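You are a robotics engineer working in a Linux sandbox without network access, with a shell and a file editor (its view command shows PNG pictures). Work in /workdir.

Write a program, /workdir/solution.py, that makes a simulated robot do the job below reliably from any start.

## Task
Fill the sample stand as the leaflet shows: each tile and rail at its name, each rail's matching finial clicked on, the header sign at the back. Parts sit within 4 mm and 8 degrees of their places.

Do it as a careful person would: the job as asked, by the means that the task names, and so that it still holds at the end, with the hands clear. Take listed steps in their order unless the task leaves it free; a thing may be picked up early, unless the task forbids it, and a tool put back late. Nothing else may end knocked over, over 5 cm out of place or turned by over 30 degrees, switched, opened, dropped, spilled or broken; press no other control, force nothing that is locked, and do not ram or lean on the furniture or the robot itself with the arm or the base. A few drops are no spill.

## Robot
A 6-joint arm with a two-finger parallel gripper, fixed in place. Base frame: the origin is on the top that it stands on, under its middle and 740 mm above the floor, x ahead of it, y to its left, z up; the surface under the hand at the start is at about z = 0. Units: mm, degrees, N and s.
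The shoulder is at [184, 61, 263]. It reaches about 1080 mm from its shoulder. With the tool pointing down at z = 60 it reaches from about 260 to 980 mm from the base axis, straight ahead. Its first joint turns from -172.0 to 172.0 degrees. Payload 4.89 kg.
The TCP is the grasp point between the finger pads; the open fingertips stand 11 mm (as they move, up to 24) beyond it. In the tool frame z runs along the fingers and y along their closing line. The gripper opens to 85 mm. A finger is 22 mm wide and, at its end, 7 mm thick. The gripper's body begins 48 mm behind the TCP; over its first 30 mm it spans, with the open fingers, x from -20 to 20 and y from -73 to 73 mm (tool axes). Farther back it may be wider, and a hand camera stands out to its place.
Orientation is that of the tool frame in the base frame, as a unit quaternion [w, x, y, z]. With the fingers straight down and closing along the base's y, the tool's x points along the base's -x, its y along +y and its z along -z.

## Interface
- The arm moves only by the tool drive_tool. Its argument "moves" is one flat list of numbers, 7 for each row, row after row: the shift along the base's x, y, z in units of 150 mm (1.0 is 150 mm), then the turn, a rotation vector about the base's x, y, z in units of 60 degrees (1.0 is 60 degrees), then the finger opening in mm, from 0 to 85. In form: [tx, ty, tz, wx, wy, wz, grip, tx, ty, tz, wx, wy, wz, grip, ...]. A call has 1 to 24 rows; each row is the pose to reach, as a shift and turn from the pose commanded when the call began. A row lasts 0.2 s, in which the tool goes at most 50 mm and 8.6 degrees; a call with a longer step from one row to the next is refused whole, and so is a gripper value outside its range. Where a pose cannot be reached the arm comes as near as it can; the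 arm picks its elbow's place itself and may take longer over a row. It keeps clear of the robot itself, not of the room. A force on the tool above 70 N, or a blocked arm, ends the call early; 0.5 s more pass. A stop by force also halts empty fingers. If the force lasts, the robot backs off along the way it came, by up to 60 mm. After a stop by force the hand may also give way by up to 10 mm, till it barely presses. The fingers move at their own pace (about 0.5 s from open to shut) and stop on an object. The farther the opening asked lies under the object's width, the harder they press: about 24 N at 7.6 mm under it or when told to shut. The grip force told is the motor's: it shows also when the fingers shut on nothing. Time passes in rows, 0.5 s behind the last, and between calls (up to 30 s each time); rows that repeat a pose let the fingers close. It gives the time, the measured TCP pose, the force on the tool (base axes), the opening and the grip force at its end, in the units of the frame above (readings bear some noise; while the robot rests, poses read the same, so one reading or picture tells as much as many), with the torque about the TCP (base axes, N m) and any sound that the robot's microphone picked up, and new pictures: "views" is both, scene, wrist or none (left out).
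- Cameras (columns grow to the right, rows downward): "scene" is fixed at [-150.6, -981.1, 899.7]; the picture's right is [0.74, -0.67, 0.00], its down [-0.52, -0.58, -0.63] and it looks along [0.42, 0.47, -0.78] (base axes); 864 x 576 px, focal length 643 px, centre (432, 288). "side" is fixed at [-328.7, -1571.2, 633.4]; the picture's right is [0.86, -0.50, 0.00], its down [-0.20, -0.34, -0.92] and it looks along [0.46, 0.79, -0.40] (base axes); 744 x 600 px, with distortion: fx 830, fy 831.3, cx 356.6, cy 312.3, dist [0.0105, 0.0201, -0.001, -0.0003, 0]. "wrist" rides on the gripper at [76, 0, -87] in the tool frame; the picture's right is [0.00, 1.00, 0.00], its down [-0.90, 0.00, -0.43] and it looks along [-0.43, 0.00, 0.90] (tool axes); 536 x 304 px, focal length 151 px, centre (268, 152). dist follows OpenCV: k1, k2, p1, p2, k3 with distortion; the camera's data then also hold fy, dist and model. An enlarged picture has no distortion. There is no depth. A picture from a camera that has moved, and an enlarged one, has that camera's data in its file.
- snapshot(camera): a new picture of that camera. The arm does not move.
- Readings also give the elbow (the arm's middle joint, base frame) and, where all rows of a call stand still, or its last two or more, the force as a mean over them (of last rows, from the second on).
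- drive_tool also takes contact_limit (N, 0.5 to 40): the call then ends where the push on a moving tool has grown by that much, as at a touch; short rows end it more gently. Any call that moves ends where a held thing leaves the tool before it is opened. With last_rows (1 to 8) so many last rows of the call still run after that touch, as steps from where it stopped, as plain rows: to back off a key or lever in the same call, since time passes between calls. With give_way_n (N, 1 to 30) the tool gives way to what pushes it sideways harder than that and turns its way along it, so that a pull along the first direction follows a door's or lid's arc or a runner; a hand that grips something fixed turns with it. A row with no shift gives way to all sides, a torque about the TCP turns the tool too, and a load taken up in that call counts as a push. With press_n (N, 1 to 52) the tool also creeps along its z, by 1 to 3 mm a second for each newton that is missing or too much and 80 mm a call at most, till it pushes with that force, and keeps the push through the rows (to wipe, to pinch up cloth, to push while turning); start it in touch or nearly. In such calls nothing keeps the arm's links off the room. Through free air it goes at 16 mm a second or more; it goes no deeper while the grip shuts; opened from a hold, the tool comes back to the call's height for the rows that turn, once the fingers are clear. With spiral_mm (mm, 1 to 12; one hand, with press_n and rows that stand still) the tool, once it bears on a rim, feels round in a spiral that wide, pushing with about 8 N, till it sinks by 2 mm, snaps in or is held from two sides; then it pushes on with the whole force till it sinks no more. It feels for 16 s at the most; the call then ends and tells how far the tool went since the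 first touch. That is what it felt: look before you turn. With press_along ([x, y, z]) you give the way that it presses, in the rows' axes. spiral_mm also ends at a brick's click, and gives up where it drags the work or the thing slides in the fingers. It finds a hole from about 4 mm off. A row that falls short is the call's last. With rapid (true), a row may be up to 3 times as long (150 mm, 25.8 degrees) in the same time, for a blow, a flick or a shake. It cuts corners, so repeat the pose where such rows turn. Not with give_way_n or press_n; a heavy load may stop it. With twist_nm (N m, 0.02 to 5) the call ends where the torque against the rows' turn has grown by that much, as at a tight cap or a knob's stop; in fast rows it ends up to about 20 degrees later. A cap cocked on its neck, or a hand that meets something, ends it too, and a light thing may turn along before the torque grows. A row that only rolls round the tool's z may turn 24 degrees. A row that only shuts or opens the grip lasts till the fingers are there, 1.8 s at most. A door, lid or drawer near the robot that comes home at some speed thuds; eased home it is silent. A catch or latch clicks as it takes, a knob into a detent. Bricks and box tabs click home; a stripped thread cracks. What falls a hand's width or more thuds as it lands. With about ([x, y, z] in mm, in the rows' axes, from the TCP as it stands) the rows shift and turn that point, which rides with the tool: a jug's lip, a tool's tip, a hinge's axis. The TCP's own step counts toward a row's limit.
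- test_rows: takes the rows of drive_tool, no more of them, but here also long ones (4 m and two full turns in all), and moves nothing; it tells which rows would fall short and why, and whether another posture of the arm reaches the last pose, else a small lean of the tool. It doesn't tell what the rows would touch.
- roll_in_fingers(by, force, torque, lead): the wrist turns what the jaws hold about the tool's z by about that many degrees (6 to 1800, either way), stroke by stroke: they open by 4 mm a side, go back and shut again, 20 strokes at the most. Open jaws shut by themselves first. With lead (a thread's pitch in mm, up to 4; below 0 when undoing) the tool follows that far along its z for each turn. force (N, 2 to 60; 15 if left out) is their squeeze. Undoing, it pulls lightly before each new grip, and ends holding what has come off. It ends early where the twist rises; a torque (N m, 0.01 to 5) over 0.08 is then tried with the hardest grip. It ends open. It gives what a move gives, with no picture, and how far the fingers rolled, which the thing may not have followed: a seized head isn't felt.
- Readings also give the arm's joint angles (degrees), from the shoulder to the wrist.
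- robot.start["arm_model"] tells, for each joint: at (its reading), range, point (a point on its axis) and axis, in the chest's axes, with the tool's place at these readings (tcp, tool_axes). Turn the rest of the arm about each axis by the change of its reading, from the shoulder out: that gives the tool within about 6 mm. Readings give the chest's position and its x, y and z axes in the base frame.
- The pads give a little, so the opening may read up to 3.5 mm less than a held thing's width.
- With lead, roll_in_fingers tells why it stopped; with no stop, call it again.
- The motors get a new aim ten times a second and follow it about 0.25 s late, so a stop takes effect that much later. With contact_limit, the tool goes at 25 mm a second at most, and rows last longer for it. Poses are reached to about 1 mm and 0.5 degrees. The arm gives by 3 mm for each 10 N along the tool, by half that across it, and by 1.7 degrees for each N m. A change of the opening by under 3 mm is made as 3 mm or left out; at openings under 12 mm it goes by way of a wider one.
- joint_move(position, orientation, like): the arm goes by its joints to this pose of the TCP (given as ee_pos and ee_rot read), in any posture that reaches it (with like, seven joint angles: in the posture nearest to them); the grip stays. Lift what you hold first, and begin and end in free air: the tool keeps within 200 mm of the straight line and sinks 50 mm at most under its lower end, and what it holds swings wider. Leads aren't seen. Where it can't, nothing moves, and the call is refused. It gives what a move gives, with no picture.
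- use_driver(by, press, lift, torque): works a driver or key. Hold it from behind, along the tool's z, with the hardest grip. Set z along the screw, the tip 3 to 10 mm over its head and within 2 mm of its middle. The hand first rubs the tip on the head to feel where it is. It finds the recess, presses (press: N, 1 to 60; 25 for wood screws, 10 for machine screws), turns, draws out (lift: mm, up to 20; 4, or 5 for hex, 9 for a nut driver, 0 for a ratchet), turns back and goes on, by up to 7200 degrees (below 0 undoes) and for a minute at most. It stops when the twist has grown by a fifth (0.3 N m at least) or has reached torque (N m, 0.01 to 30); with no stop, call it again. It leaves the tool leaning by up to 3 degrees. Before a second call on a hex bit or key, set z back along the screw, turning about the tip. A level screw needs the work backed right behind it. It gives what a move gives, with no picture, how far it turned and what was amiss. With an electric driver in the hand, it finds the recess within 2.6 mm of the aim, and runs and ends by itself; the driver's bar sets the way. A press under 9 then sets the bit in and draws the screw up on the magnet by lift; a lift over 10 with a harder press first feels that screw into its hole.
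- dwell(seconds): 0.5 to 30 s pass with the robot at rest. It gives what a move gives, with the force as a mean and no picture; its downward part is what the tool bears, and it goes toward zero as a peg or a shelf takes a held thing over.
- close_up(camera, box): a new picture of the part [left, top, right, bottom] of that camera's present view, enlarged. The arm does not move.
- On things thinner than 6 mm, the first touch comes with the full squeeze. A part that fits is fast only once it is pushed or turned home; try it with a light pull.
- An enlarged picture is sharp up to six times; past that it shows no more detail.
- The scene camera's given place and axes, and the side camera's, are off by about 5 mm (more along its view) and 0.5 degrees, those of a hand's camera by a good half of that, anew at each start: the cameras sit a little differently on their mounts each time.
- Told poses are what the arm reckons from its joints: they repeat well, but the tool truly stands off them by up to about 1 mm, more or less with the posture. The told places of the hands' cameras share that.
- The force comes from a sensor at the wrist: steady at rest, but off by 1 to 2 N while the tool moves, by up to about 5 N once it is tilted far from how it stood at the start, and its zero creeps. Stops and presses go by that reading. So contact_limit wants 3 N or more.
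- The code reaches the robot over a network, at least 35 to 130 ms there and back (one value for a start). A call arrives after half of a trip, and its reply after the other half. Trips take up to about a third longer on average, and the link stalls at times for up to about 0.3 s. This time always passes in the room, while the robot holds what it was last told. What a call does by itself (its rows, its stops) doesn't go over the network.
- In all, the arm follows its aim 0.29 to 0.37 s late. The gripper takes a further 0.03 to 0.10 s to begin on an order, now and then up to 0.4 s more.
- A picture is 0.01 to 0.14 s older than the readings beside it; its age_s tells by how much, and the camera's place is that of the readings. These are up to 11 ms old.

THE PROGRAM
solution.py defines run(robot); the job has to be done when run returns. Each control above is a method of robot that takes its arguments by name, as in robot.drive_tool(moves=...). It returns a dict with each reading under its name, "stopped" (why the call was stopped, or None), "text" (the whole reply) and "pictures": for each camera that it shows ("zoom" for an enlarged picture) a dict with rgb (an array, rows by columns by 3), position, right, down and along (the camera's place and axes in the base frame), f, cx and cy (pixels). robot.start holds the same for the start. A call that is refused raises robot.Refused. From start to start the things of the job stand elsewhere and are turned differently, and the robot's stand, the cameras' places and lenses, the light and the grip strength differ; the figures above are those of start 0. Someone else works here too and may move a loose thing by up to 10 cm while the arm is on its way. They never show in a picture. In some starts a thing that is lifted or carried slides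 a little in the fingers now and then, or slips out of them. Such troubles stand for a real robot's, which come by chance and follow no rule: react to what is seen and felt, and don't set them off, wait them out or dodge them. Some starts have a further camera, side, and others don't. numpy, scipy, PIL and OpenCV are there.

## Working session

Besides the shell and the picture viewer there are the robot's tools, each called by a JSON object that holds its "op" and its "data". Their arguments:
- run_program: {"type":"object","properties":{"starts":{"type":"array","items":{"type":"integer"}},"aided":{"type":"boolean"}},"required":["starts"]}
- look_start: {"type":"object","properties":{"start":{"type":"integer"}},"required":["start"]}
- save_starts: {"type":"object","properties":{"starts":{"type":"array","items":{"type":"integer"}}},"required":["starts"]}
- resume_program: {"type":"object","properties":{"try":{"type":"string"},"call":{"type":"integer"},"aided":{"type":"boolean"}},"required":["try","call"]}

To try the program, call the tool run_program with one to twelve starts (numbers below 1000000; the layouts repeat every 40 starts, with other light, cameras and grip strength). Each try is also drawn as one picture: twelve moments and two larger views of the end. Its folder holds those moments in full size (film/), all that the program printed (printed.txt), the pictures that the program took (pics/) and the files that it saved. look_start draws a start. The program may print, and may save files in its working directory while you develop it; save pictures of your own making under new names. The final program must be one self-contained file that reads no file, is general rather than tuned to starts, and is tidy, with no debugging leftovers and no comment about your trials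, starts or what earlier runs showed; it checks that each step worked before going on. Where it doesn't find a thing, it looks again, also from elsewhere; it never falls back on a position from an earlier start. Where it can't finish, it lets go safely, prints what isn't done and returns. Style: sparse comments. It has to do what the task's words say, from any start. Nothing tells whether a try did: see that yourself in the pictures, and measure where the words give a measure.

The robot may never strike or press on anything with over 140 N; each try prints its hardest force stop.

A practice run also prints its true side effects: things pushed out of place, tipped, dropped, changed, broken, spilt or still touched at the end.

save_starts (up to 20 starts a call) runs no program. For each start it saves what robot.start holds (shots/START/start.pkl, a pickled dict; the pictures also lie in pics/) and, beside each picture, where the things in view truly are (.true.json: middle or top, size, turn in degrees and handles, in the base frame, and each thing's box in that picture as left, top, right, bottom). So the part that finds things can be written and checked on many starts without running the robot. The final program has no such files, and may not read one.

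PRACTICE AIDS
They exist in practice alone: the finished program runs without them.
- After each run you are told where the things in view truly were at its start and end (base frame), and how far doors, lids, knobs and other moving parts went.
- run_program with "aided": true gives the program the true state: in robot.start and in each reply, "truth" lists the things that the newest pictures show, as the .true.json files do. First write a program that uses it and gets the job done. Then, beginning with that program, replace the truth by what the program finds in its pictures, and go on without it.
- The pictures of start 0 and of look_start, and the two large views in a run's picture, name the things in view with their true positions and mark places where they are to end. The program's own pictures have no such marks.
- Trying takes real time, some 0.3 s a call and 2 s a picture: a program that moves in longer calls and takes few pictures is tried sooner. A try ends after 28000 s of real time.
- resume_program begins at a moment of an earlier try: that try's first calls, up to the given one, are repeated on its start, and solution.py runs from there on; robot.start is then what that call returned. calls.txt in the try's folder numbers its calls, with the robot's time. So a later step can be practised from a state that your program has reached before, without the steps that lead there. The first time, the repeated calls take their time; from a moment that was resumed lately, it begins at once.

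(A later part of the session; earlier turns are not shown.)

```bash
cd /workdir; cat src/c_arm.py src/d_bench.py
```

```text
# ---------------------------------------------------------------- arm

def camera_pose(picture):
    pose = frame(picture['position'])
    axes = np.array([picture['right'], picture['down'], picture['along']]).T
    pose[:3, :3] = Rotation.from_matrix(axes).as_matrix()
    return pose


def lean_of(tool):
    return swing(-UP, tool[:3, 2])


def wrist_of(tool):
    """The middles of the wrist's three joints, from the tool inward."""
    last = tool[:3, 3] - 242 * tool[:3, 2]
    x, y, _ = last - SHOULDER
    turn = np.arctan2(y, x) - np.arcsin(134 / max(np.hypot(x, y), 134))
    side = np.array([-np.sin(turn), np.cos(turn), 0])
    middle = last - 100 * unit(np.cross(tool[:3, 2], side))
    return np.array([last, middle, middle - 134 * side])


def roll_of(tool):
    """What the last joint reads at this pose."""
    last, middle, _ = wrist_of(tool)
    x, y, _ = (last - middle) @ tool[:3, :3]
    return np.degrees(np.arctan2(y, -x))


def leeway(tool):
    """How far the wrist stays within the arm's reach."""
    wrist = wrist_of(tool)[2] - SHOULDER
    return min(norm(wrist[:2]) - 120, 814 - norm(wrist))


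def strain(tool):
    """A cost for poses that lean, wind the wrist far or lie at the borders of the reach; infinite beyond them."""
    lean, roll, spare = norm(lean_of(tool)), abs(roll_of(tool)), min(leeway(tool), leeway(backed(tool, 40)) + 5)
    return np.inf if lean > 62 or roll > 165 or spare < 5 else lean + roll / 15 + .6 * max(0, 45 - spare)


def route(start, goal):
    """Poses from start to goal that lead round the robot and keep within the wrist's range."""
    ends = np.array([[*pose[:3, 3], *lean_of(pose), roll_of(pose)] for pose in (start, goal)])
    nearest = min(330, *norm(ends[:, :2] - SHOULDER[:2]))
    path = []
    for x, y, z, *lean, roll in np.linspace(*ends, 9):
        out = [x, y] - SHOULDER[:2]
        pose = frame((*SHOULDER[:2] + unit(out) * max(norm(out), nearest), z), lean) @ hand((0, 0, 0), 0)
        path.append(pose @ flat(0, 0, roll - roll_of(pose)))
    return path


class Arm:
    """The robot's controls. pose is the measured tool pose and aim the commanded one, which rows count from."""

    def __init__(self, robot):
        self.robot, self.load, self.snaps, self.beyond = robot, None, 0, []
        self.read(robot.start)
        self.aim, self.moves, self.grip = self.pose.copy(), 1, min(self.opening, 85.)
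        self.cameras = {name: robot.start['pictures'][name] for name in ('wrist', 'scene')}
        self.mounts = {name: Thing(name, None, np.eye(4)) for name in self.cameras}
        self.lens = inv(self.pose) @ camera_pose(self.cameras['wrist'])

    def read(self, reply):
        self.pose = frame(reply['ee_pos'], Rotation.from_quat(np.roll(reply['ee_rot'], -1)).as_rotvec(degrees=True))
        self.opening, self.stopped = reply['opening'], reply.get('stopped')
        self.force = np.array(reply.get('mean force', reply['force']), float)
        self.snaps += any(word in str(reply.get('heard')) for word in ('snap', 'click'))

    def rows(self, poses):
        rows, last = [], np.zeros(3)
        for pose in poses:
            turn = turn_of(pose @ inv(self.aim))
            last = min(turn, turn - 360 * unit(turn), key=lambda option: norm(option - last))
            rows += [*(pose - self.aim)[:3, 3] / 150, *last / 60, self.grip]
        return [float(value) for value in rows]

    def shortfalls(self, path):
        """Which of the path's poses the arm would fall short of."""
        try:
            text = str(self.robot.test_rows(moves=self.rows(path))['text'])
        except self.robot.Refused:
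            return list(range(len(path)))
        rows = re.search(r'would fall short: row ([\d, ]+)', text)
        return [int(row) - 1 for row in re.findall(r'\d+', rows[1])] if rows else []

    def reaches(self, *poses):
        """Whether the arm can take up these poses. Wrist places that it could not reach are not asked again."""
        wrist = wrist_of(poses[-1])[0]
        if any(norm(wrist - place) < 15 for place in self.beyond):
            return False
        path = route(*(at_least(pose, 200) for pose in (self.aim, poses[0])))
        if max(self.shortfalls(path + list(poses)), default=0) < len(path):
            return True
        self.beyond.append(wrist)
        return False

    def drive(self, poses, **options):
        self.read(self.robot.drive_tool(moves=self.rows(poses), **options))
        self.aim, self.beyond = poses[-1], []
        if self.stopped or 'press_n' in options:
            self.aim, self.moves = self.pose.copy(), 0
        if self.load and (self.opening < 1.5 or 'left the tool' in str(self.stopped)):
            self.let_go(None)
            raise Trouble('it slipped out of the fingers')
        return not self.stopped

    def move(self, path, step=35., touch=None):
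        """Follow the path, with touch only as far as a push of so many N. False if the arm stopped on the way."""
        poses = subdivide([self.aim] + path, step if touch is None else min(step, 4.5), 6.5 if touch is None else 2)
        poses += poses[-1:]
        options = {} if touch is None else {'contact_limit': touch}
        if not all(self.drive(piece, **options) for piece in np.array_split(np.array(poses), -(-len(poses) // 24))):
            return False
        if norm(self.force) < 4:
            self.moves = min(self.moves + 1, 6)
            self.aim = blend(self.aim, self.pose, 1 / self.moves)
        return True

    def feel(self, down):
        """From a touch on a rim, feel round for the opening and sink into it."""
        self.drive([self.aim] * 2, press_n=8, spiral_mm=3, press_along=[float(value) for value in down])

    def set_grip(self, opening):
        self.grip = float(np.clip(opening, 0, 85))
        self.drive([self.aim] * 2)

    def let_go(self, holder):
        self.load.attach(holder)
        self.load = None

    def view(self, picture, camera):
        told = camera_pose(picture)
        if camera == 'wrist':
            told[:3, 3] = self.pose[:3, 3] + told[:3, :3] @ self.lens[:3, :3].T @ self.lens[:3, 3]
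            self.pose[:3, :3] = told[:3, :3] @ self.lens[:3, :3].T
        return View(picture, told, self.mounts[camera], self.pose.copy(), self.opening)

    def look(self, points, camera='wrist', margin=8):
        """A new picture, enlarged as far as it still shows the points and margin mm around them."""
        whole = self.cameras[camera]
        told = self.pose @ self.lens if camera == 'wrist' else camera_pose(whole)
        local = apply(inv(told @ self.mounts[camera].pose), np.reshape(points, (-1, 3)))
        depth = np.maximum(local[:, 2:], 20)
        size, centre = np.array(whole['rgb'].shape[1::-1]), np.array([whole['cx'], whole['cy']])
        low = np.clip((centre + whole['f'] * (local[:, :2] - margin) / depth).min(0), 0, size)
        high = np.clip((centre + whole['f'] * (local[:, :2] + margin) / depth).max(0), 0, size)
        half = size / 2 * np.clip(((high - low) / size).max(), 1 / 6, .99)
        middle = np.clip((low + high) / 2, half, size - half)
        reply = self.robot.close_up(camera=camera, box=[float(v) for v in (*middle - half, *middle + half)])
        return self.view(reply['pictures']['zoom'], camera)


# ---------------------------------------------------------------- finding things

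def cheapest(options, refine):
    """Goes through (cost, value) options, the cheapest first. refine(value) gives (more cost, new value) or None."""
    queue = [(cost, index, False, value) for index, (cost, value) in enumerate(options) if cost < np.inf]
    heapq.heapify(queue)
    while queue:
        cost, index, refined, value = heapq.heappop(queue)
        if refined:
            yield cost, value
        elif better := refine(value):
            heapq.heappush(queue, (cost + better[0], index, True, better[1]))


def square(centre, half):
    return centre + grid([-half, half], [-half, half], [0])


def ring(centre, radius, heading, count):
    turns = sorted(wrap(np.arange(count) * 360 / count), key=abs)
    return [apply(flat(*centre[:2], heading + turn), (radius, 0, 0)) for turn in turns]


def stock(name, shape, board, berths):
    parts = [Thing(name, shape, frame(berth), board) for berth in berths]
    for part, berth in zip(parts, berths):
        part.berth = board, berth
    return parts


def told_apart(parts, palette, white):
    """The parts, named after their colours and in the palette's order. One that was not seen gets the colour left."""
    wanted = tones(list(palette.values())) + white
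    costs = np.array([np.zeros(len(parts)) if part.tone is None else norm(wanted - part.tone) ** 2 for part in parts])
    parts = [parts[index] for index in linear_sum_assignment(costs.T)[1]]
    for part, name, tone in zip(parts, palette, wanted):
        part.name, part.tone = f'{name} {part.name}', tone if part.tone is None else part.tone
    return parts


class Bench:
    """What stands where, how to find it, and how to get about between it."""

    def __init__(self, robot):
        self.arm = Arm(robot)
        self.things, self.parts = [Thing('robot', ROBOT, np.eye(4))], []
        self.stand = Thing('stand', STAND)
        self.tile_board, self.rail_board = Thing('tile board', TILE_BOARD), Thing('rail board', RAIL_BOARD)
        self.floor = 250  # how high the things may be that have not been found
        self.white, self.scene_doubt, self.earlier = np.zeros(3), 10, []

    @property
    def ahead(self):
        """The heading of someone who faces the stand."""
        return yaw_of(self.stand.pose) + 90

    def swept(self, poses, opening, loaded):
        points, load = hand_skin(round(opening)), self.arm.load
        if load and loaded:
            points = np.vstack([points, apply(load.local, load.shape.hull)])
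        return np.vstack([apply(pose, points) for pose in poses])

    def room(self, poses, opening, without=None):
        """The clearance of the wrist, the hand and its load at these poses."""
        others = [thing for thing in self.things if thing not in (without, self.arm.load)]
        wrists = np.vstack([wrist_of(pose) for pose in poses])
        return min(gaps(self.swept(poses, opening, without is None), others).min(),
                   gaps(wrists, [thing for thing in others if thing.shape is not ROBOT], 90).min() - 62)

    def way_up(self, pose, height, opening):
        """A clear path from the pose up to the height, if need be after a step back or aside; None if there is none."""
        out, least = unit((pose[:3, 3] - SHOULDER) * [1, 1, 0]), min(self.room([pose], opening), 8) - 2
        for step in (0 * UP, -50 * pose[:3, 2], 50 * out, 35 * (UP - out), 80 * (UP - out)):
            path = [pose, frame(step) @ pose, at_least(frame(step) @ pose, height)]
            if (min(map(leeway, path[1:])) > min(leeway(pose) - 1, 0) and self.room(path[2:], opening) > 18
                    and self.room(subdivide(path, 20, 12), opening) > least):
                return path
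        return None

    def way_to(self, goal, opening, then=()):
        """The lowest clear path to the goal that the arm can follow, and go on from; None if there is none."""
        arm, narrow = self.arm, min(opening, self.arm.opening)
        if self.room([goal], opening) < 1 or not arm.reaches(goal, *then):
            return None
        for height in (0, 110, 140, 170, 200, 240, 290, 350):
            if (up := self.way_up(arm.aim, height, narrow)) and (down := self.way_up(goal, height, narrow)):
                across = route(up[-1], down[-1])
                poses, path = across[:1] + subdivide(across, 25, 12), up[1:2] + across + down[1::-1]
                if (self.swept(poses, narrow, True)[:, 2].min() > self.floor and self.room(poses, narrow) > 18
                        and not arm.shortfalls(path)):
                    return path
        return None

    def follow(self, path, opening=None):
        """Move along the path. Empty fingers narrow to the opening at its start, or widen at its end."""
        arm = self.arm
        opening = arm.grip if opening is None or arm.load else opening
        arm.grip = min(arm.grip, opening)
        if not arm.move(path, step=28 if arm.load else 42):
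            raise Trouble(f'the arm stopped on its way: {arm.stopped}')
        if opening > arm.grip:
            arm.set_grip(opening)

    def overlook(self, point, distance, heading, slope=15):
        """Bring the hand camera to look down on the point, about along the heading and slope degrees off plumb."""
        options = []
        for turn, lean, tilt, further in itertools.product(
                range(-180, 180, 20), (0, -15, -30, 15, 30), (0, 15, 30), (0, 60, 130)):
            pose = hand((0, 0, 0), heading + turn, lean)
            sight = (pose @ frame(turn=(0, -tilt, 0)))[:3, 2]
            pose[:3, 3] = point - (distance + further) * sight - (pose @ self.arm.lens)[:3, 3]
            cost = abs(turn) / 2 + further / 3 + 1.2 * abs(tilt - 15) + 1.5 * abs(lean + tilt - slope)
            if pose[2, 3] > self.floor + 20:
                options.append((strain(pose) + cost, pose))

        def hidden(pose):
            eye = (pose @ self.arm.lens)[:3, 3]
            points = np.array([point + 45 * unit(eye - point)])
            return 150 * any(shaded(apply(inv(thing.pose), points), apply(inv(thing.pose), eye), thing.shape.solids)[0]
                             for thing in self.things if thing is not self.arm.load), pose

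        opening = self.arm.opening if self.arm.load else 85
        for _, goal in itertools.islice(cheapest(options, hidden), 80):
            if path := self.way_to(goal, opening):
                return self.follow(path, opening)
        raise Trouble('no clear way leads there')

    def confirm(self, block, views, centre, radius):
        """Whether the views show the block near the centre; if so it joins the things, with the parts in it."""
        load = [part for part in self.parts if part.holder is block]
        others = [thing for thing in self.things if thing not in load + [block]]
        taken = [thing for thing in others if isinstance(thing.shape, Block) and thing.shape is not LEAFLET]

        def trials(pose, view, hiding):
            for turn in (0, 180) if block.shape in (TILE_BOARD, RAIL_BOARD) else (0,):
                block.pose = pose @ flat(0, 0, turn)
                fit(block, [view], [8, 8, 1, .3, .3, 3], hiding, jumps=2)
                fit(block, [view], [2, 2, 1, .3, .3, 1], hiding)
                shown = coverage(block, view, hiding)
                yield shown + sum(support(part, [view], hiding) for part in load) / 10, shown, view.mount.name, block.pose

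        guesses = itertools.product(spot(block.shape, views, centre, radius, 4, taken), views)
        ranked = [max(trials(pose, view, taken + load), key=first) for pose, view in guesses]
        for _, _, camera, block.pose in sorted(ranked, key=first, reverse=True)[:4]:
            view = self.arm.look(block.corners, camera, 35)
            _, shown, _, pose = max(trials(block.pose, view, others + load), key=first)
            if shown > .62:
                block.pose = flat(*pose[:2, 3], yaw_of(pose))
                self.things = others + [block] + load
                return True
        return False

    def locate(self, blocks, places, radius):
        """Search for the blocks from above each place in turn. Gives those that were not found."""
        for centre, heading in places:
            with contextlib.suppress(Trouble):
                self.overlook(centre, 430, heading)
            views = [self.arm.look(square(centre, radius + 150), camera) for camera in self.arm.cameras]
            blocks = [block for block in blocks if not self.confirm(block, views, centre, radius)]
            if not blocks:
                break
        return blocks

    def relocate(self, block):
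        pose = block.pose
        if self.locate([block], [(pose[:3, 3], self.ahead + turn) for turn in (0, 180, 90, 270)], 180):
            block.pose = pose
            raise Trouble(f'the {block.name} is not to be found')

    def review(self, block, turn=0, slope=15):
        """A close picture of the stand or a board, to which its pose is fitted. If it has moved, it is searched for."""
        for again in (0, 180, 45):
            self.overlook(apply(block.pose, (0, 0, 40)), 280, yaw_of(block.pose) + 90 + turn + again, slope)
            view = self.arm.look(np.vstack([block.corners, block.corners + 60 * UP]))
            if fit(block, [view], [4, 4, .6, .15, .15, 1.5], self.things, jumps=2) > .6:
                return view
            self.relocate(block)
        raise Trouble(f'the {block.name} is not to be seen well')

    def find_stand(self):
        views = [self.arm.view(picture, name) for name, picture in self.arm.cameras.items()]
        guesses = [(pose[:3, 3], yaw_of(pose) + 90) for pose in spot(STAND, views, SHOULDER, 1000, 3, self.things)]
        sweep = [(apply(flat(*SHOULDER[:2], turn), (550, 0, 0)), turn) for turn in (0, -40, 40, -80, 80)]
        if self.locate([self.stand], guesses, 120) and self.locate([self.stand], sweep, 350):
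            raise Trouble('the stand is not to be found')
        self.scene_view(self.stand, self.stand.corners)

    def scene_view(self, block, points):
        """The scene camera's view of the points, calibrated on the block, in a list; empty if that is not clear."""
        sure, pose = self.scene_doubt < 2, block.pose
        view = self.arm.look(points if sure else np.vstack([points, block.corners]), 'scene', 30 if sure else 60)
        spread = self.scene_doubt * np.array([1, 1, 1, .06, .06, .06])
        clear = fit(block, [view], spread, self.things, jumps=1 if sure else 3) > (.6 if sure else .8)
        if clear:
            view.mount.pose, self.scene_doubt = inv(view.told) @ pose @ inv(block.pose) @ view.pose, 1
        block.pose = pose
        return [view] * int(clear)

    def calibrate(self):
        """Look at the stand from all sides, and fit both cameras' mounts to it."""
        stand, views = self.stand, []
        for turn, distance in ((0, 300), (90, 240), (-90, 240), (180, 300)):
            self.overlook(apply(stand.pose, (0, 0, 45)), distance, self.ahead + turn)
            views.append(self.arm.look(stand.corners))
            if fit(stand, views[-1:], [4, 4, 3, .5, .5, 1], self.things, jumps=2) < .55:
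                return False
        stand.pose = flat(*stand.pose[:2, 3], yaw_of(stand.pose))
        views[0].mount.pose = np.eye(4)
        fit(stand, views, [3, 3, .7, .12, .12, 1], self.things, mount_spread=[3, 3, 3, .35, .35, .35], jumps=2)
        if min(support(stand, [view], self.things) for view in views) < .72:
            return False
        self.remember(views)
        self.scene_doubt = 4
        self.scene_view(stand, stand.corners)
        paper = apply(stand.pose, STAND.patches[(STAND.patches[:, 3:] == PAPER).all(1), :3])
        seen = np.vstack([tones(view.sample(view.project(paper)))[view.sees(paper)] for view in views])
        self.white = np.median(seen[seen[:, 0] >= np.median(seen[:, 0])], 0) - tones(PAPER)
        return True

    def take_stock(self, board):
        """Measure the places and the colours of the parts in the board's berths."""
        parts = [part for part in self.parts if part.holder is board]
        for turn in (0, 30, 180, -45):
            views = [self.review(board, turn, 30)]
            self.remember(views)
            for part in parts:
                part.local = frame(part.berth[1])
                if fit(part, views, [.7, .7, .3, .7, .7, .3], self.things) > .45 and part.tone is None:
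                    part.tone = colour(part, views, self.things)
            if all(part.tone is not None for part in parts):
                return
            self.relocate(board)
        if sum(part.tone is None for part in parts) > 1:
            raise Trouble(f'the {board.name} does not hold its parts')

    def remember(self, views):
        things = [Thing(thing.name, thing.shape, thing.pose) for thing in self.things]
        self.earlier += [(view, things) for view in views]

    def survey(self):
        """Find the stand, the boards and the leaflet, and list the parts in the order of the leaflet's steps."""
        boards = [self.tile_board, self.rail_board]
        sign, tiles, rails = (stock(*kind) for kind in (
            ('sign', SIGN, self.tile_board, [SIGN_BERTH]), ('tile', TILE, self.tile_board, TILE_BERTHS),
            ('rail', RAIL, self.rail_board, RAIL_BERTHS)))
        self.parts = sign + tiles + rails
        self.find_stand()
        centre = self.stand.pose[:3, 3]
        places = [(centre, self.ahead + turn) for turn in (0, 180)]
        places += [(place, self.ahead + 180) for place in ring(centre, 250, self.ahead - 90, 4)]
        for block in self.locate(boards + [Thing('leaflet', LEAFLET)], places, 520):
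            if block in boards:
                raise Trouble(f'the {block.name} is not to be found')
        self.floor = 105
        for _ in range(4):
            if self.calibrate():
                break
            self.relocate(self.stand)
        else:
            raise Trouble('the cameras do not agree on the stand')
        for board in boards:
            self.take_stock(board)
        sign, tiles, rails = (told_apart(parts, palette, self.white) for parts, palette in (
            (sign, {'header': SLATE}), (tiles, ENAMELS), (rails, METALS)))
        self.parts = sign + tiles + rails
        for part, seat in zip(self.parts, [SIGN_SEAT] + TILE_SEATS + RAIL_SEATS):
            part.seat = self.stand, seat
        for rail, (metal, rgb) in zip(rails, METALS.items()):
            finial = Thing(f'{metal} finial', FINIAL)
            finial.tone, finial.seat = tones(rgb) + self.white, (rail, FINIAL_SEAT)
            self.parts.append(finial)
        self.floor = 45

    def identify(self, trial, views):
        """Which loose part of the trial's shape, if any, comes nearest to the colour that the views show there."""
        tone = colour(trial, views, [thing for thing in self.things if norm(thing.middle - trial.middle) > 15])
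        loose = [part for part in self.parts if part.shape is trial.shape and part.holder is None]
        return min(loose, key=lambda part: off_colour(tone, part.tone), default=None)

    def scan(self, part, centre, half):
        """Look down on the centre from three sides. Gives poses at which the part may lie, the likeliest first.

        Loose finials that are seen on the way join the things.
        """
        views = []
        for turn in (0, 120, -120):
            self.overlook(centre, 200 + half, self.ahead + turn)
            views.append(self.arm.look(square(centre, .8 * half)))
        loose = [other for other in self.things if other.shape is FINIAL and other.holder is None]
        found, placed = [], []
        for merit, pose in ball_guesses(views, centre, half, [thing for thing in self.things if thing not in loose]):
            likely = self.identify(Thing('trial', FINIAL, pose), views)
            if likely is part and merit > .7:
                found.append(pose)
            elif merit > 1 and likely and likely not in placed:
                self.place(likely, pose)
                placed.append(likely)
        if part.shape is not FINIAL:
            found = [pose for merit, pose in Search(part, views, self.things, self.earlier).guesses(centre, half) if merit > .5]
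        poses = []
        for pose in found:
            if all(norm(apply(pose, part.shape.middle) - apply(other, part.shape.middle)) > 15 for other in poses):
                poses.append(pose)
        return poses[:3]

    def postures(self, part):
        """Poses that look much like the part's present one, each with its doubt."""
        pose, middle = part.pose, part.shape.middle
        if part.shape is not FINIAL:
            return [(pose @ frame(middle, (0, turn, 0)) @ frame(-middle), [1.5, 1.5, 1.5, 2, 2, 2]) for turn in (0, 180)]
        foot = relief(part.middle[None], [thing for thing in self.things if thing.shape in HOLDERS], 2)[0] - 2 * UP
        return [(frame(foot), [3, 3, .7, .1, .1, 0])] + [
            (frame(part.middle, apply(flat(0, 0, turn), (tilt, 0, 0))) @ frame(-middle), [1, 1, 1, 10, 10, 0])
            for tilt in (30, 58, 86, 114) for turn in range(0, 360, 30)]

    def examine(self, part):
        """Look closely at a loose part from two sides, and fit its pose. False if it is not there."""
        shape, views = part.shape, []
        others = [thing for thing in self.things if thing is not part]
        trial = Thing(part.name, BALL if shape is FINIAL else shape, part.pose)
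        heading = yaw_of(self.arm.aim) + 180
        for turn in (0, -90 if roll_of(self.arm.aim) < 0 else 90):
            self.overlook(trial.middle, 145 + .7 * max(shape.width, shape.height), heading + turn, 30)
            views.append(self.arm.look(trial.corners, margin=20))
            if fit(trial, views, [3, 3, 3] + 3 * [0 if shape is FINIAL else 3], others, jumps=2) < .35:
                return False
        part.pose, ranked = trial.pose, []
        for part.pose, doubt in self.postures(part):
            fit(part, views, doubt, others)
            shown, afloat = hits(part, views, others), abs(gaps(part.hull, others).min())
            ranked.append((shown.sum() - 1.1 * (~shown).sum() - 4 * np.clip(afloat - 1.5, 0, 6), afloat, part.pose))
        _, afloat, part.pose = max(ranked, key=first)
        if shape is not FINIAL and Search(part, views, others, self.earlier).merit(part.pose) < .05:
            return False
        return support(part, views, others) > .5 and afloat < 10 and self.identify(part, views) is part

    def place(self, part, pose, holder=None):
        part.holder, part.local = holder, pose
        self.things = [thing for thing in self.things if thing is not part] + [part]
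        self.floor = 45

    def lose(self, part):
        if part in self.things:
            part.attach(None)
            self.things.remove(part)
        self.floor = 160

    def find(self, part):
        """Search for a loose part, from where it was last seen outward. False if it is nowhere to be seen."""
        if part in self.things and self.examine(part):
            return True
        centre = (self.rail_board if part.local is None else part).middle * [1, 1, 0]
        places = [(centre, 150)] * (part.local is not None) + [(centre, 260)]
        places += [(place, 240) for place in ring(centre, 330, self.ahead + 180, 6) + [centre]
                   if 150 < norm((place - SHOULDER)[:2]) < 1000]
        for place, half in places:
            with contextlib.suppress(Trouble):
                self.lose(part)
                for pose in self.scan(part, place, half):
                    self.place(part, pose)
                    if self.examine(part):
                        return True
        self.lose(part)
        part.local = frame(centre)
        return False
```

```bash
cd /workdir; cat src/e_job.py
```

```text
# ---------------------------------------------------------------- handling

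PAD = grid(np.arange(-10.5, 11), [0], -np.arange(.5, 30))


def pinches(shape):
    """Where a part can be held: a frame whose y is the closing line, the width there, and the bearing surface.

    That is given as its extent sideways, up and down, and the least area that the pads have to cover.
    """
    for side in (0, 90, 180, 270):
        across, up = (shape.height, shape.width) if side % 180 else (shape.width, shape.height)
        base = frame(shape.middle, (0, side, 0))
        for spin in range(0, 360, 15):
            if isinstance(shape, Plate) and spin % 180 == 0:
                yield base @ flat(0, 0, spin, up / 2 - 11), shape.thickness, (25, 11, 40, 200)
            elif isinstance(shape, Plate) and spin % 90 == 0 and across < 78:
                yield base @ flat(0, 0, spin, 12), across, (shape.thickness / 2, 15, 40, 15)
            elif shape is RAIL and side % 180 == 0:
                yield base @ flat(0, 0, spin, 26), shape.width, (2, 14, 40, 50)
                yield base @ flat(0, 0, spin, 10), shape.width, (2, 30, 40, 50)
            elif shape is FINIAL and side % 180 == 0:
                yield base @ flat(0, 0, spin), shape.width, (3, 3, 3, 32)


def levelled(part):
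    """The part's pose; a round one is spun about its axis until its y lies level."""
    pose = part.pose
    if isinstance(part.shape, Plate) or pose[2, 2] > .99:
        return pose
    return pose @ flat(0, 0, np.degrees(np.arctan2(-pose[2, 1], -pose[2, 0])))


def crowding(room, least, value):
    """The value with a cost for passing close by something; None with less than the least room."""
    return None if room < least else (5 * max(0, 6 - room) + 40 * max(0, 1 - room), value)


def awkwardness(shape, grip, up):
    """A cost for a grip that leans and lies off to the side of the part's middle, with up in the part's axes."""
    lean = angle(up, -grip[:3, 2])
    return np.inf if lean > 62 else lean + lean ** 2 / 40 + norm(np.cross(up, grip[:3, 3] - shape.middle)) / 2


def seats(part):
    holder, place = part.seat
    return [Thing(part.name, part.shape, frame(place, spin * UP), holder) for spin in SPINS[part.shape]]


def berths(part):
    """Sockets in the part's board, where it can be put down for a better grip; the sign also fits on end."""
    if not part.berth:
        return []
    (board, place), shape = part.berth, part.shape
    poses = [frame(place, spin * UP) for spin in SPINS[shape]]
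    if shape is SIGN:
        poses += [pose @ frame(shape.width / 2 * UP, (0, side, 0)) @ frame(-shape.middle)
                  for pose in poses for side in (90, -90)]
    return [Thing(part.name, shape, pose, board) for pose in poses]


def base_of(socket):
    return socket.holder.holder or socket.holder


def up_of(socket):
    return socket.holder.pose[:3, 2]


def height_over(socket, part):
    return (part.middle - socket.middle) @ up_of(socket)


def mouth_of(socket):
    """The middle of the socket's opening."""
    bottom = ((socket.hull - socket.middle) @ up_of(socket)).min()
    return socket.middle + (bottom + DEPTH[socket.shape]) * up_of(socket)


def turn_between(socket, part):
    return norm(turn_of(inv(socket.pose) @ part.pose))


def tool_over(socket, held, height):
    return frame(height * up_of(socket)) @ socket.pose @ inv(held)


class Job(Bench):
    def __init__(self, robot):
        super().__init__(robot)
        self.surveyed, self.clicked = False, set()

    def is_home(self, part):
        return part.holder is part.seat[0] and (part.shape is not FINIAL or part in self.clicked)

    def placings(self, part, held, width, sockets):
        """The sockets in which the hand has room to put the part, the best first."""
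        options = [(strain(tool_over(socket, held, 0)) + 20 * (isinstance(part.shape, Plate) and socket.local[0, 0] < 0), socket)
                   for socket in sockets]

        def refine(socket):
            tool = tool_over(socket, held, 0)
            poses = [tool, tool_over(socket, held, DEPTH[part.shape] + 20), backed(tool, 30)]
            return crowding(self.room(poses, max(width + 7, 15), part), -2, socket)

        return (socket for _, socket in cheapest(options, refine))

    def grasps(self, part, sockets, margin):
        """Ways to take the part for these sockets: its pose in the hand, the width and the opening; the best first."""
        part.pose = pose = levelled(part)
        ups = {tuple(socket.local[2, :3].round()) for socket in sockets}
        options = []
        for (pinch, width, surface), slant in itertools.product(pinches(part.shape), range(-90, 91, 15)):
            grip = pinch @ hand((0, 0, 0), 0, slant)
            tool, cost = pose @ grip, awkwardness(part.shape, grip, pose[2, :3])
            cost += min((awkwardness(part.shape, grip, np.array(up)) for up in ups), default=0)
            if cost < np.inf:
                cost += strain(tool) - norm(lean_of(tool)) + 60 * abs(tool[2, 1]) + (60 if ups else -30) * (width > 30)
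                options.append((cost - pinch[2, 3] / 2, (pinch, slant, width, surface)))

        def refine(option):
            pinch, slant, width, (across, above, below, least) = option
            choices = []
            for bite, shift in itertools.product((10, 6, 3, 1.5, 0, -3, -5, -7, -8.5), (0, 4, -4, 7, -7)):
                tip = hand((0, 0, 0), 0, slant) @ frame((shift, 0, bite))
                x, _, z = apply(tip, PAD).T
                if ((abs(x) < across) & (z < above) & (z > -below)).sum() >= least:
                    held = inv(backed(pinch @ tip, fingertip(width)))
                    choices += [(6 * (10 - bite) + 5 * abs(shift) - spare / 7, (held, width, min(width + spare, 85)))
                                for spare in (14, 7)]
            return next(cheapest(choices, fits), None)

        def fits(grasp):
            held, width, opening = grasp
            tool = pose @ inv(held)
            room = self.room([tool], width, part)
            if room >= margin:
                room = min(room, self.room([tool, backed(tool, 20), backed(tool, 40)], opening))
            return crowding(room, margin, grasp)

        return (grasp for _, grasp in cheapest(options, refine))

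    def plan(self, part):
        """The sockets to take the part to (none: the bare table), the grasp for that, and the way to it."""
        arm, aims = self.arm, [seats(part)]
        if part.holder is None:
            aims += [sockets for sockets in [berths(part)] if sockets] + [[]]
        elif part.local[2, 2] < .5:
            aims.append([socket for socket in berths(part) if socket.local[2, 2] > .5])
        for margin, sockets in itertools.product((.8, -2), aims):
            for held, width, opening in itertools.islice(self.grasps(part, sockets, margin), 60):
                tool = part.pose @ inv(held)
                ends = (tool_over(socket, held, 0) for socket in self.placings(part, held, width, sockets))
                if not sockets or any(map(arm.reaches, itertools.islice(ends, 4))):
                    if path := self.way_to(backed(tool, 40), opening, [tool]):
                        return sockets, (held, width, opening), path
        raise Trouble('there is no way to take it')

    def fetch(self, part, grasp, path):
        arm, (held, width, opening) = self.arm, grasp
        self.follow(path, opening)
        views = [arm.look(part.corners)]
        if part.holder:
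            shown = fit(part, views, [1, 1.5, .4, .7, .3, .5], self.things)
        else:
            shown = fit(part, views, [1.5, 1.5, .3, .2, .2, 1], self.things, frame(part.middle))
        if shown < .5:
            raise Trouble('it is not where it was')
        tool = part.pose @ inv(held)
        if not arm.move([backed(tool, 25), tool], touch=6) and norm((arm.pose - tool)[:3, 3]) < 3.5:
            arm.move([backed(arm.aim, fingertip(width) - fingertip(opening))])
        if not arm.stopped:
            arm.set_grip(0)
        if arm.grip or not -3.6 < arm.opening - width < 2:
            arm.set_grip(opening)
            arm.move([backed(arm.aim, 45)])
            raise Trouble('the fingers did not get hold of it')
        arm.load, part.holder, part.local = part, arm, held
        self.follow([raised(arm.aim, DEPTH[part.shape] + 6)])

    def sight(self, part, socket):
        """Measure the held part and the socket in the same pictures. False where either is not to be seen."""
        arm, base = self.arm, base_of(socket)
        points = np.vstack([part.corners, square(mouth_of(socket), 30)])
        views, former = [arm.look(points)], (base.pose, part.local)
        if fit(base, views, [1, 1, .4, .1, .1, .3], self.things) < .5:
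            base.pose = former[0]
            return False
        views += self.scene_view(base, points)
        if socket.holder is not base:
            fit(socket.holder, views, [.2, .2, .2, .7, .7, 0], self.things, socket.holder.pose @ frame((0, 0, 12)))
        axes = arm.pose @ frame((0, 0, fingertip(arm.opening) - 8))
        trials = []
        for spread, jumps in (([1.5, .4, 2, .5, 2, .5], 1), ([5, .4, 7, 1, 8, 1], 2)):
            part.local = former[1]
            trials.append((fit(part, views, spread, self.things, axes, jumps=jumps) - .05 * len(trials), part.local))
            if trials[0][0] > .75:
                break
        shown, part.local = max(trials, key=first)
        return shown > .45

    def approach(self, part, sockets):
        """Bring the held part over the best of the sockets, and give that."""
        for socket in itertools.islice(self.placings(part, part.local, self.arm.opening, sockets), 20):
            over, home = (tool_over(socket, part.local, height) for height in (DEPTH[part.shape] + 22, 0))
            if path := self.way_to(over, self.arm.opening, [home]):
                self.follow(path)
                return socket
        raise Trouble('there is no way to its place')

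    def insert(self, part, sockets):
        arm, depth = self.arm, DEPTH[part.shape]
        misses = 0
        for _ in range(9):
            socket = self.approach(part, sockets)
            if not self.sight(part, socket):
                self.review(base_of(socket))
                continue
            change = inv(arm.pose) @ tool_over(socket, part.local, depth + 22)
            if norm(change[:3, 3]) > 4 or norm(turn_of(change)) > 3:
                continue
            snaps = arm.snaps
            if part.shape is SIGN and socket.local[2, 2] > .5:
                self.sink_by_corner(part, socket, (0, 0, 1, -1)[misses % 4])
            else:
                self.sink(part, socket)
            if height_over(socket, part) < 5 and (part.shape is not FINIAL or self.click(socket, snaps)):
                self.release(socket.holder)
                view = self.review(base_of(socket), 0, 45) if part.shape is SIGN else arm.look(part.corners)
                if not self.sits(part, socket, [view]):
                    raise Trouble('it does not sit in its socket')
                return
            misses += 1
            self.follow([frame((depth + 22 - height_over(socket, part)) * up_of(socket)) @ arm.aim])
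        raise Trouble('it does not go in')

    def sink(self, part, socket):
        arm, depth = self.arm, DEPTH[part.shape]
        over, home = (tool_over(socket, part.local, height) for height in (depth + 8, -5))
        arm.move([over, home], touch=5)
        if 5 < height_over(socket, part) < depth + 2:
            arm.move([home], touch=9)
        if depth - 6 < height_over(socket, part) < depth + 2:
            arm.feel(-up_of(socket))

    def sink_by_corner(self, part, socket, aside):
        """Dip one corner of the sign in, slide it to the slot's end, and let the other one down."""
        arm, corner = self.arm, frame((SIGN.width / 2, 0, 0))

        def tool_at(along, across, height, tilt):
            return socket.pose @ corner @ frame((along, across, height), (0, tilt, 0)) @ inv(part.local @ corner)

        if arm.move([tool_at(-3, aside, 24, 3), tool_at(-3, aside, 11, 3)], touch=5):
            arm.move([tool_at(3, aside, 11, 3)], step=.8, touch=3.5)
            along = (inv(socket.pose @ corner) @ part.pose @ corner)[0, 3]
            if not arm.move([tool_at(along - .3, aside, 9, 1), tool_at(along - .6, aside, 5, 0)], touch=6):
                return
            arm.move([tool_at(along - .6, aside, -5, 0)], touch=5)

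    def click(self, socket, snaps):
        """Press the held finial down until it is heard to snap."""
        arm, start = self.arm, self.arm.aim
        for push in range(7, 24, 3):
            if arm.snaps > snaps or norm(arm.force) > 36:
                break
            arm.move([frame(-push * up_of(socket)) @ start], step=3)
        if arm.snaps > snaps:
            self.clicked.add(arm.load)
        arm.move([start])
        return arm.snaps > snaps

    def release(self, holder):
        self.arm.let_go(holder)
        self.arm.set_grip(max(self.arm.opening + 7, 15))
        self.follow([backed(self.arm.aim, 40)])

    def sits(self, part, socket, views):
        """Whether the views show the part in the socket; if so, that is its place from now on."""
        trial = Thing(part.name, part.shape, socket.local, socket.holder)
        spread = [.5, .5, 1.5, 1.5, 1.5, .4 * isinstance(part.shape, Plate)]
        axes = frame(mouth_of(socket), turn_of(socket.holder.pose))
        shown = fit(trial, views, spread, [thing for thing in self.things if thing is not part], axes)
        if shown < .5 or abs(height_over(socket, trial)) > 3:
            return False
        self.place(part, trial.local, trial.holder)
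        return True

    def bare_spots(self):
        """Places on the table with nothing on or near them, each with a cost."""
        centre = self.stand.middle * [1, 1, 0]
        view = self.arm.look(square(centre, 450), 'scene')
        beside = apply(self.stand.pose, STAND.patches[(STAND.patches[:, 3:] == TABLE).all(1), :3])
        beside = beside[view.sees(beside + UP, self.things)]
        table = np.median(tones(view.sample(view.project(beside))), 0) if len(beside) else tones(TABLE)
        spots = centre + grid(np.arange(-400, 401, 40), np.arange(-400, 401, 40), [0])
        pixels = view.project(spots[:, None] + grid(np.arange(-100, 101, 10), np.arange(-100, 101, 10), [0]))
        odd = np.minimum(off_colour(tones(view.sample(pixels)), table).max(1) + ~view.within(pixels).all(1), 1)
        others = [thing for thing in self.things if thing is not self.arm.load]
        crowded = 140 - np.min([gap(apply(inv(thing.pose), spots), thing.shape.solids) for thing in others], 0)
        off_reach = np.maximum(abs(norm((spots - SHOULDER)[:, :2]) - 600) - 110, 0)
        costs = 300 * odd + 2 * np.maximum(crowded, 0) + off_reach + norm(spots - centre) / 10
        return [(cost, spot) for spot, cost in peaks(spots, -costs / 1000, 4, 70)]

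    def lay_down(self, part):
        """Put the held part on the bare table, as flat as the hand allows."""
        arm, options = self.arm, []
        others = [thing for thing in self.things if thing is not part]
        for (merit, spot), heading, lean in itertools.product(self.bare_spots(), range(0, 360, 30), range(-45, 46, 15)):
            tool = hand(spot, heading, lean)
            tool = raised(tool, 1 - self.swept([tool], arm.opening, True)[:, 2].min())
            pose = tool @ part.local
            middle = apply(pose, part.shape.middle)
            next_hand = middle + 130 * unit(pose[:3, 2] * [1, 1, 0]) + 70 * UP
            cost = strain(tool) / 2 + 4 * middle[2] - gaps(next_hand[None], others, 70)[0]
            options.append((cost - 1000 * merit, tool))
        for _, tool in itertools.islice(cheapest(options, lambda tool: (0, tool)), 40):
            if path := self.way_to(raised(tool, 30), arm.opening, [tool]):
                self.follow(path)
                arm.move([raised(tool, -3)], touch=4)
                return self.release(None)
        raise Trouble('there is nowhere to put it down')

    def transfer(self, part):
        """Move the part once: to its seat, or where no grasp allows that, to its berth or the bare table."""
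        sockets, grasp, path = self.plan(part)
        try:
            self.fetch(part, grasp, path)
            if sockets:
                self.insert(part, sockets)
        finally:
            if self.arm.load:
                self.lay_down(part)

    def recheck(self, part):
        """After a mishap, see where the holders stand and whether the part sits in one of them."""
        self.lose(part)
        for sockets in (seats(part), berths(part)):
            if sockets and part.local is not None and norm(sockets[0].middle - part.middle) < 160:
                socket = min(sockets, key=lambda socket: turn_between(socket, part))
                if self.sits(part, socket, [self.review(base_of(socket), 0, 45)]):
                    return

    def mount(self, part):
        for _ in range(7):
            if self.is_home(part):
                return
            try:
                if part.holder is None and not self.find(part):
                    return print(f'{part.name}: it is not to be found')
                for socket in seats(part) + berths(part):
                    if norm(socket.middle - part.middle) < 3 and turn_between(socket, part) < 9:
                        part.attach(socket.holder)
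                if not self.is_home(part):
                    self.transfer(part)
            except Trouble as trouble:
                print(f'{part.name}: {trouble}')
                if self.arm.load:
                    raise
                self.recheck(part)

    def inspect(self):
        """Check from two sides that all that was mounted still sits in its seat; a finial speaks for its rail."""
        views, bearing = [self.review(self.stand, turn, 45) for turn in (40, -20)], []
        for part in filter(self.is_home, reversed(self.parts)):
            socket = min(seats(part), key=lambda socket: turn_between(socket, part))
            if part in bearing or self.sits(part, socket, views):
                bearing.append(part.holder)
            else:
                self.recheck(part)

    def do(self):
        self.survey()
        self.surveyed = True
        for _ in range(3):
            for part in self.parts:
                if part.shape is not FINIAL or self.is_home(part.seat[0]):
                    self.mount(part)
            self.inspect()
            if all(map(self.is_home, self.parts)):
                return

    def stand_clear(self):
        """Set down whatever is still held, right where it is, and lift the hand away."""
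        arm = self.arm
        if arm.load:
            arm.move([raised(arm.aim, 15 - arm.aim[2, 3])], touch=4)
            self.release(None)
        arm.move(self.way_up(arm.aim, 200, arm.opening) or [at_least(arm.aim, 200)])


def run(robot):
    job = Job(robot)
    for step in (job.do, job.stand_clear):
        try:
            step()
        except (Trouble, robot.Refused) as trouble:
            print(trouble)
    left = [part.name for part in job.parts if not job.is_home(part)] if job.surveyed else ['all parts']
    print('Not in place: ' + ', '.join(left) if left else 'The stand is filled.')
```

```bash
cd /workdir; sed -n 368,429p src/a_geometry.py; sed -n 1,118p src/b_vision.py
```

```text
        step = np.clip(np.sort(half)[1] / 2, 4, 12)
        lattice = grid(*[np.linspace(-1, 1, int(np.ceil(2 * h / step)) + 1) for h in half])
        points.append(solid[:3] + half * lattice[abs(lattice).max(1) == 1])
    return np.vstack(points)


@functools.cache
def hand_skin(opening):
    return skin(gripper(opening))


class Thing:
    """Something with a pose; it rides along with its holder, if it has one."""

    def __init__(self, name, shape, local=None, holder=None):
        self.name, self.shape, self.local, self.holder = name, shape, local, holder
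        self.tone = self.seat = self.berth = None

    @property
    def pose(self):
        return self.holder.pose @ self.local if self.holder else self.local

    @pose.setter
    def pose(self, pose):
        self.local = inv(self.holder.pose) @ pose if self.holder else pose

    @property
    def middle(self):
        return apply(self.pose, self.shape.middle)

    @property
    def corners(self):
        return apply(self.pose, grid(*zip(self.shape.hull.min(0), self.shape.hull.max(0))))

    @property
    def hull(self):
        return apply(self.pose, self.shape.hull)

    def attach(self, holder):
        pose, self.holder = self.pose, holder
        self.pose = pose


def gaps(points, things, most=25.):
    """Each point's distance from the things and the table, counted up to most."""
    least = np.minimum(points[:, 2], most)
    for thing in things:
        low, high = bounds(thing.shape.solids)
        local = apply(inv(thing.pose), points)
        near = ((local > low - most) & (local < high + most)).all(1)
        least[near] = np.minimum(least[near], gap(local[near], thing.shape.solids))
    return least


def relief(spots, things, radius):
    """The lowest places over the spots at which a ball of about this radius has room."""
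    points = np.c_[spots[:, :2], np.full(len(spots), float(radius))]
    crowded = np.ones(len(points), bool)
    for _ in range(55):
        crowded[crowded] = gaps(points[crowded], things, radius) < radius - 1.5
        points[crowded, 2] += 3
    return points
# ---------------------------------------------------------------- vision

class View:
    """A picture and the camera that took it. mount holds that camera's calibrated correction."""

    def __init__(self, picture, told, mount, tool, opening):
        self.told, self.mount, self.tool, self.opening = told, mount, tool, opening
        self.f, self.centre = picture['f'], np.array([picture['cx'], picture['cy']]) - .5
        self.rgb = cv2.GaussianBlur(np.asarray(picture['rgb'], np.float32), (0, 0), .7)
        self.size = np.array(self.rgb.shape[1::-1])

    @property
    def pose(self):
        return self.told @ self.mount.pose

    @property
    def eye(self):
        return self.pose[:3, 3]

    def project(self, points):
        local = apply(inv(self.pose), points)
        return self.centre + self.f * local[..., :2] / np.maximum(local[..., 2:], 1e-3)

    def within(self, pixels, margin=3):
        return ((pixels > margin) & (pixels < self.size - 1 - margin)).all(-1)

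    def sample(self, pixels, image=None):
        image = self.rgb if image is None else image
        where = np.clip(pixels, -9, 9999).astype(np.float32).reshape(-1, 2)
        count = len(where)
        where = np.vstack([where, np.zeros((1024 - count % 1024, 2), np.float32)]).reshape(-1, 1024, 2)
        values = cv2.remap(image, where, None, cv2.INTER_LINEAR, borderMode=cv2.BORDER_REPLICATE)
        return values.reshape(-1, 3)[:count].reshape(*pixels.shape[:-1], 3)

    def obstacles(self, things):
        """The hand and the things, each as the way into its frame and its solids."""
        riding = norm(self.eye - self.tool[:3, 3]) < 150
        return [(inv(self.tool), gripper(self.opening)[:-1 if riding else None])] + [
            (inv(thing.pose), thing.shape.solids) for thing in things]

    def sees(self, points, others=()):
        seen = self.within(self.project(points), 4)
        for back, solids in self.obstacles(others):
            seen[seen] = ~shaded(apply(back, points[seen]), apply(back, self.eye), solids)
        return seen


class Trace:
    """A thing's expected edges in one view, with the picture's contrast across each of them."""

    def __init__(self, shape, pose, view, others=()):
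        edges = shape.edges(apply(inv(pose), view.eye))
        points, tangents = apply(pose, edges[:, :3]), edges[:, 3:] @ pose[:3, :3].T
        keep = view.sees(points, others) & (norm(np.cross(tangents, unit(points - view.eye))) > .15)
        self.view, self.points, tangents = view, points[keep], tangents[keep]
        self.pixels = view.project(self.points)
        self.along = unit(view.project(self.points + .1 * tangents) - self.pixels)
        self.across = self.along[:, ::-1] * [1, -1]
        moved = [view.project(self.points + .1 * axis) - self.pixels for axis in np.eye(3)]
        self.rate = np.stack([(m * self.across).sum(1) * 10 for m in moved], 1)
        self.scale = norm(self.rate)

    def jacobian(self, axes):
        """Pixels across the edge for each mm and degree that the points move about the frame axes."""
        lever = np.radians(np.cross(self.points - axes[:3, 3], self.rate))
        return np.hstack([self.rate @ axes[:3, :3], lever @ axes[:3, :3]])

    def contrast(self, reach):
        """Offsets in half pixels up to reach, and the strength of an edge (0 to 1) at each."""
        offsets = np.arange(-2 * reach - 1, 2 * reach + 2) / 2
        lines = self.pixels[:, None] + offsets[:, None] * self.across[:, None]
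        colours = sum(self.view.sample(lines + k * self.along[:, None]) for k in (-2, -.7, .7, 2)) / 4
        slope = norm(colours[:, 2:] - colours[:, :-2]) / (colours.mean((1, 2))[:, None] + 30)
        return offsets[1:-1], slope / (slope + .08)

    def nearest(self, width):
        """Each edge's offset to the likeliest contrast peak within about width pixels, and its strength."""
        offsets, strength = self.contrast(int(2 * np.max(width, initial=1)) + 2)
        left, middle, right = strength[:, :-2], strength[:, 1:-1], strength[:, 2:]
        peaks = middle * (middle >= left) * (middle > right)
        best = np.argmax(peaks * np.exp(-.5 * (offsets[1:-1] / width[:, None]) ** 2), 1)
        rows = np.arange(len(best))
        a, b, c = left[rows, best], middle[rows, best], right[rows, best]
        shift = np.clip((a - c) / np.minimum(a - 2 * b + c, -1e-6) / 4, -.25, .25)
        return offsets[1:-1][best] + shift, peaks[rows, best]

    def hits(self):
        tolerance = np.maximum(.7, .3 * self.scale)
        offset, strength = self.nearest(1.5 * tolerance)
        return (abs(offset) < tolerance) & (strength > .25)


def hits(thing, views, others=()):
    """Which of the thing's expected edges the pictures show."""
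    others = [other for other in others if other is not thing]
    traces = [Trace(thing.shape, thing.pose, view, others) for view in views]
    return np.concatenate([trace.hits() for trace in traces if len(trace.points)] + [np.zeros(0, bool)])


def support(thing, views, others=()):
    shown = hits(thing, views, others)
    return shown.sum() / (len(shown) + 4)


def coverage(block, view, others):
    """Like support, but low where little of the block is in view."""
    shown = hits(block, [view], others)
    return shown.sum() / max(len(shown), .4 * len(block.shape.lines))


def best_jump(traces, jacobians, spread, random):
    """The change of pose, within about twice spread, that lays most edges on contrast."""
    jacobian = np.vstack(jacobians) * spread
    reach = int(min(3 * norm(jacobian).max() + 4, 70))
    strength = np.vstack([trace.contrast(reach)[1] for trace in traces]).astype(np.float32)
    strength -= cv2.blur(strength, (25, 1))
    rows = np.arange(len(strength))[::1 + len(strength) // 400]
    best, typical = np.zeros(len(spread)), np.median(norm(jacobian))
```

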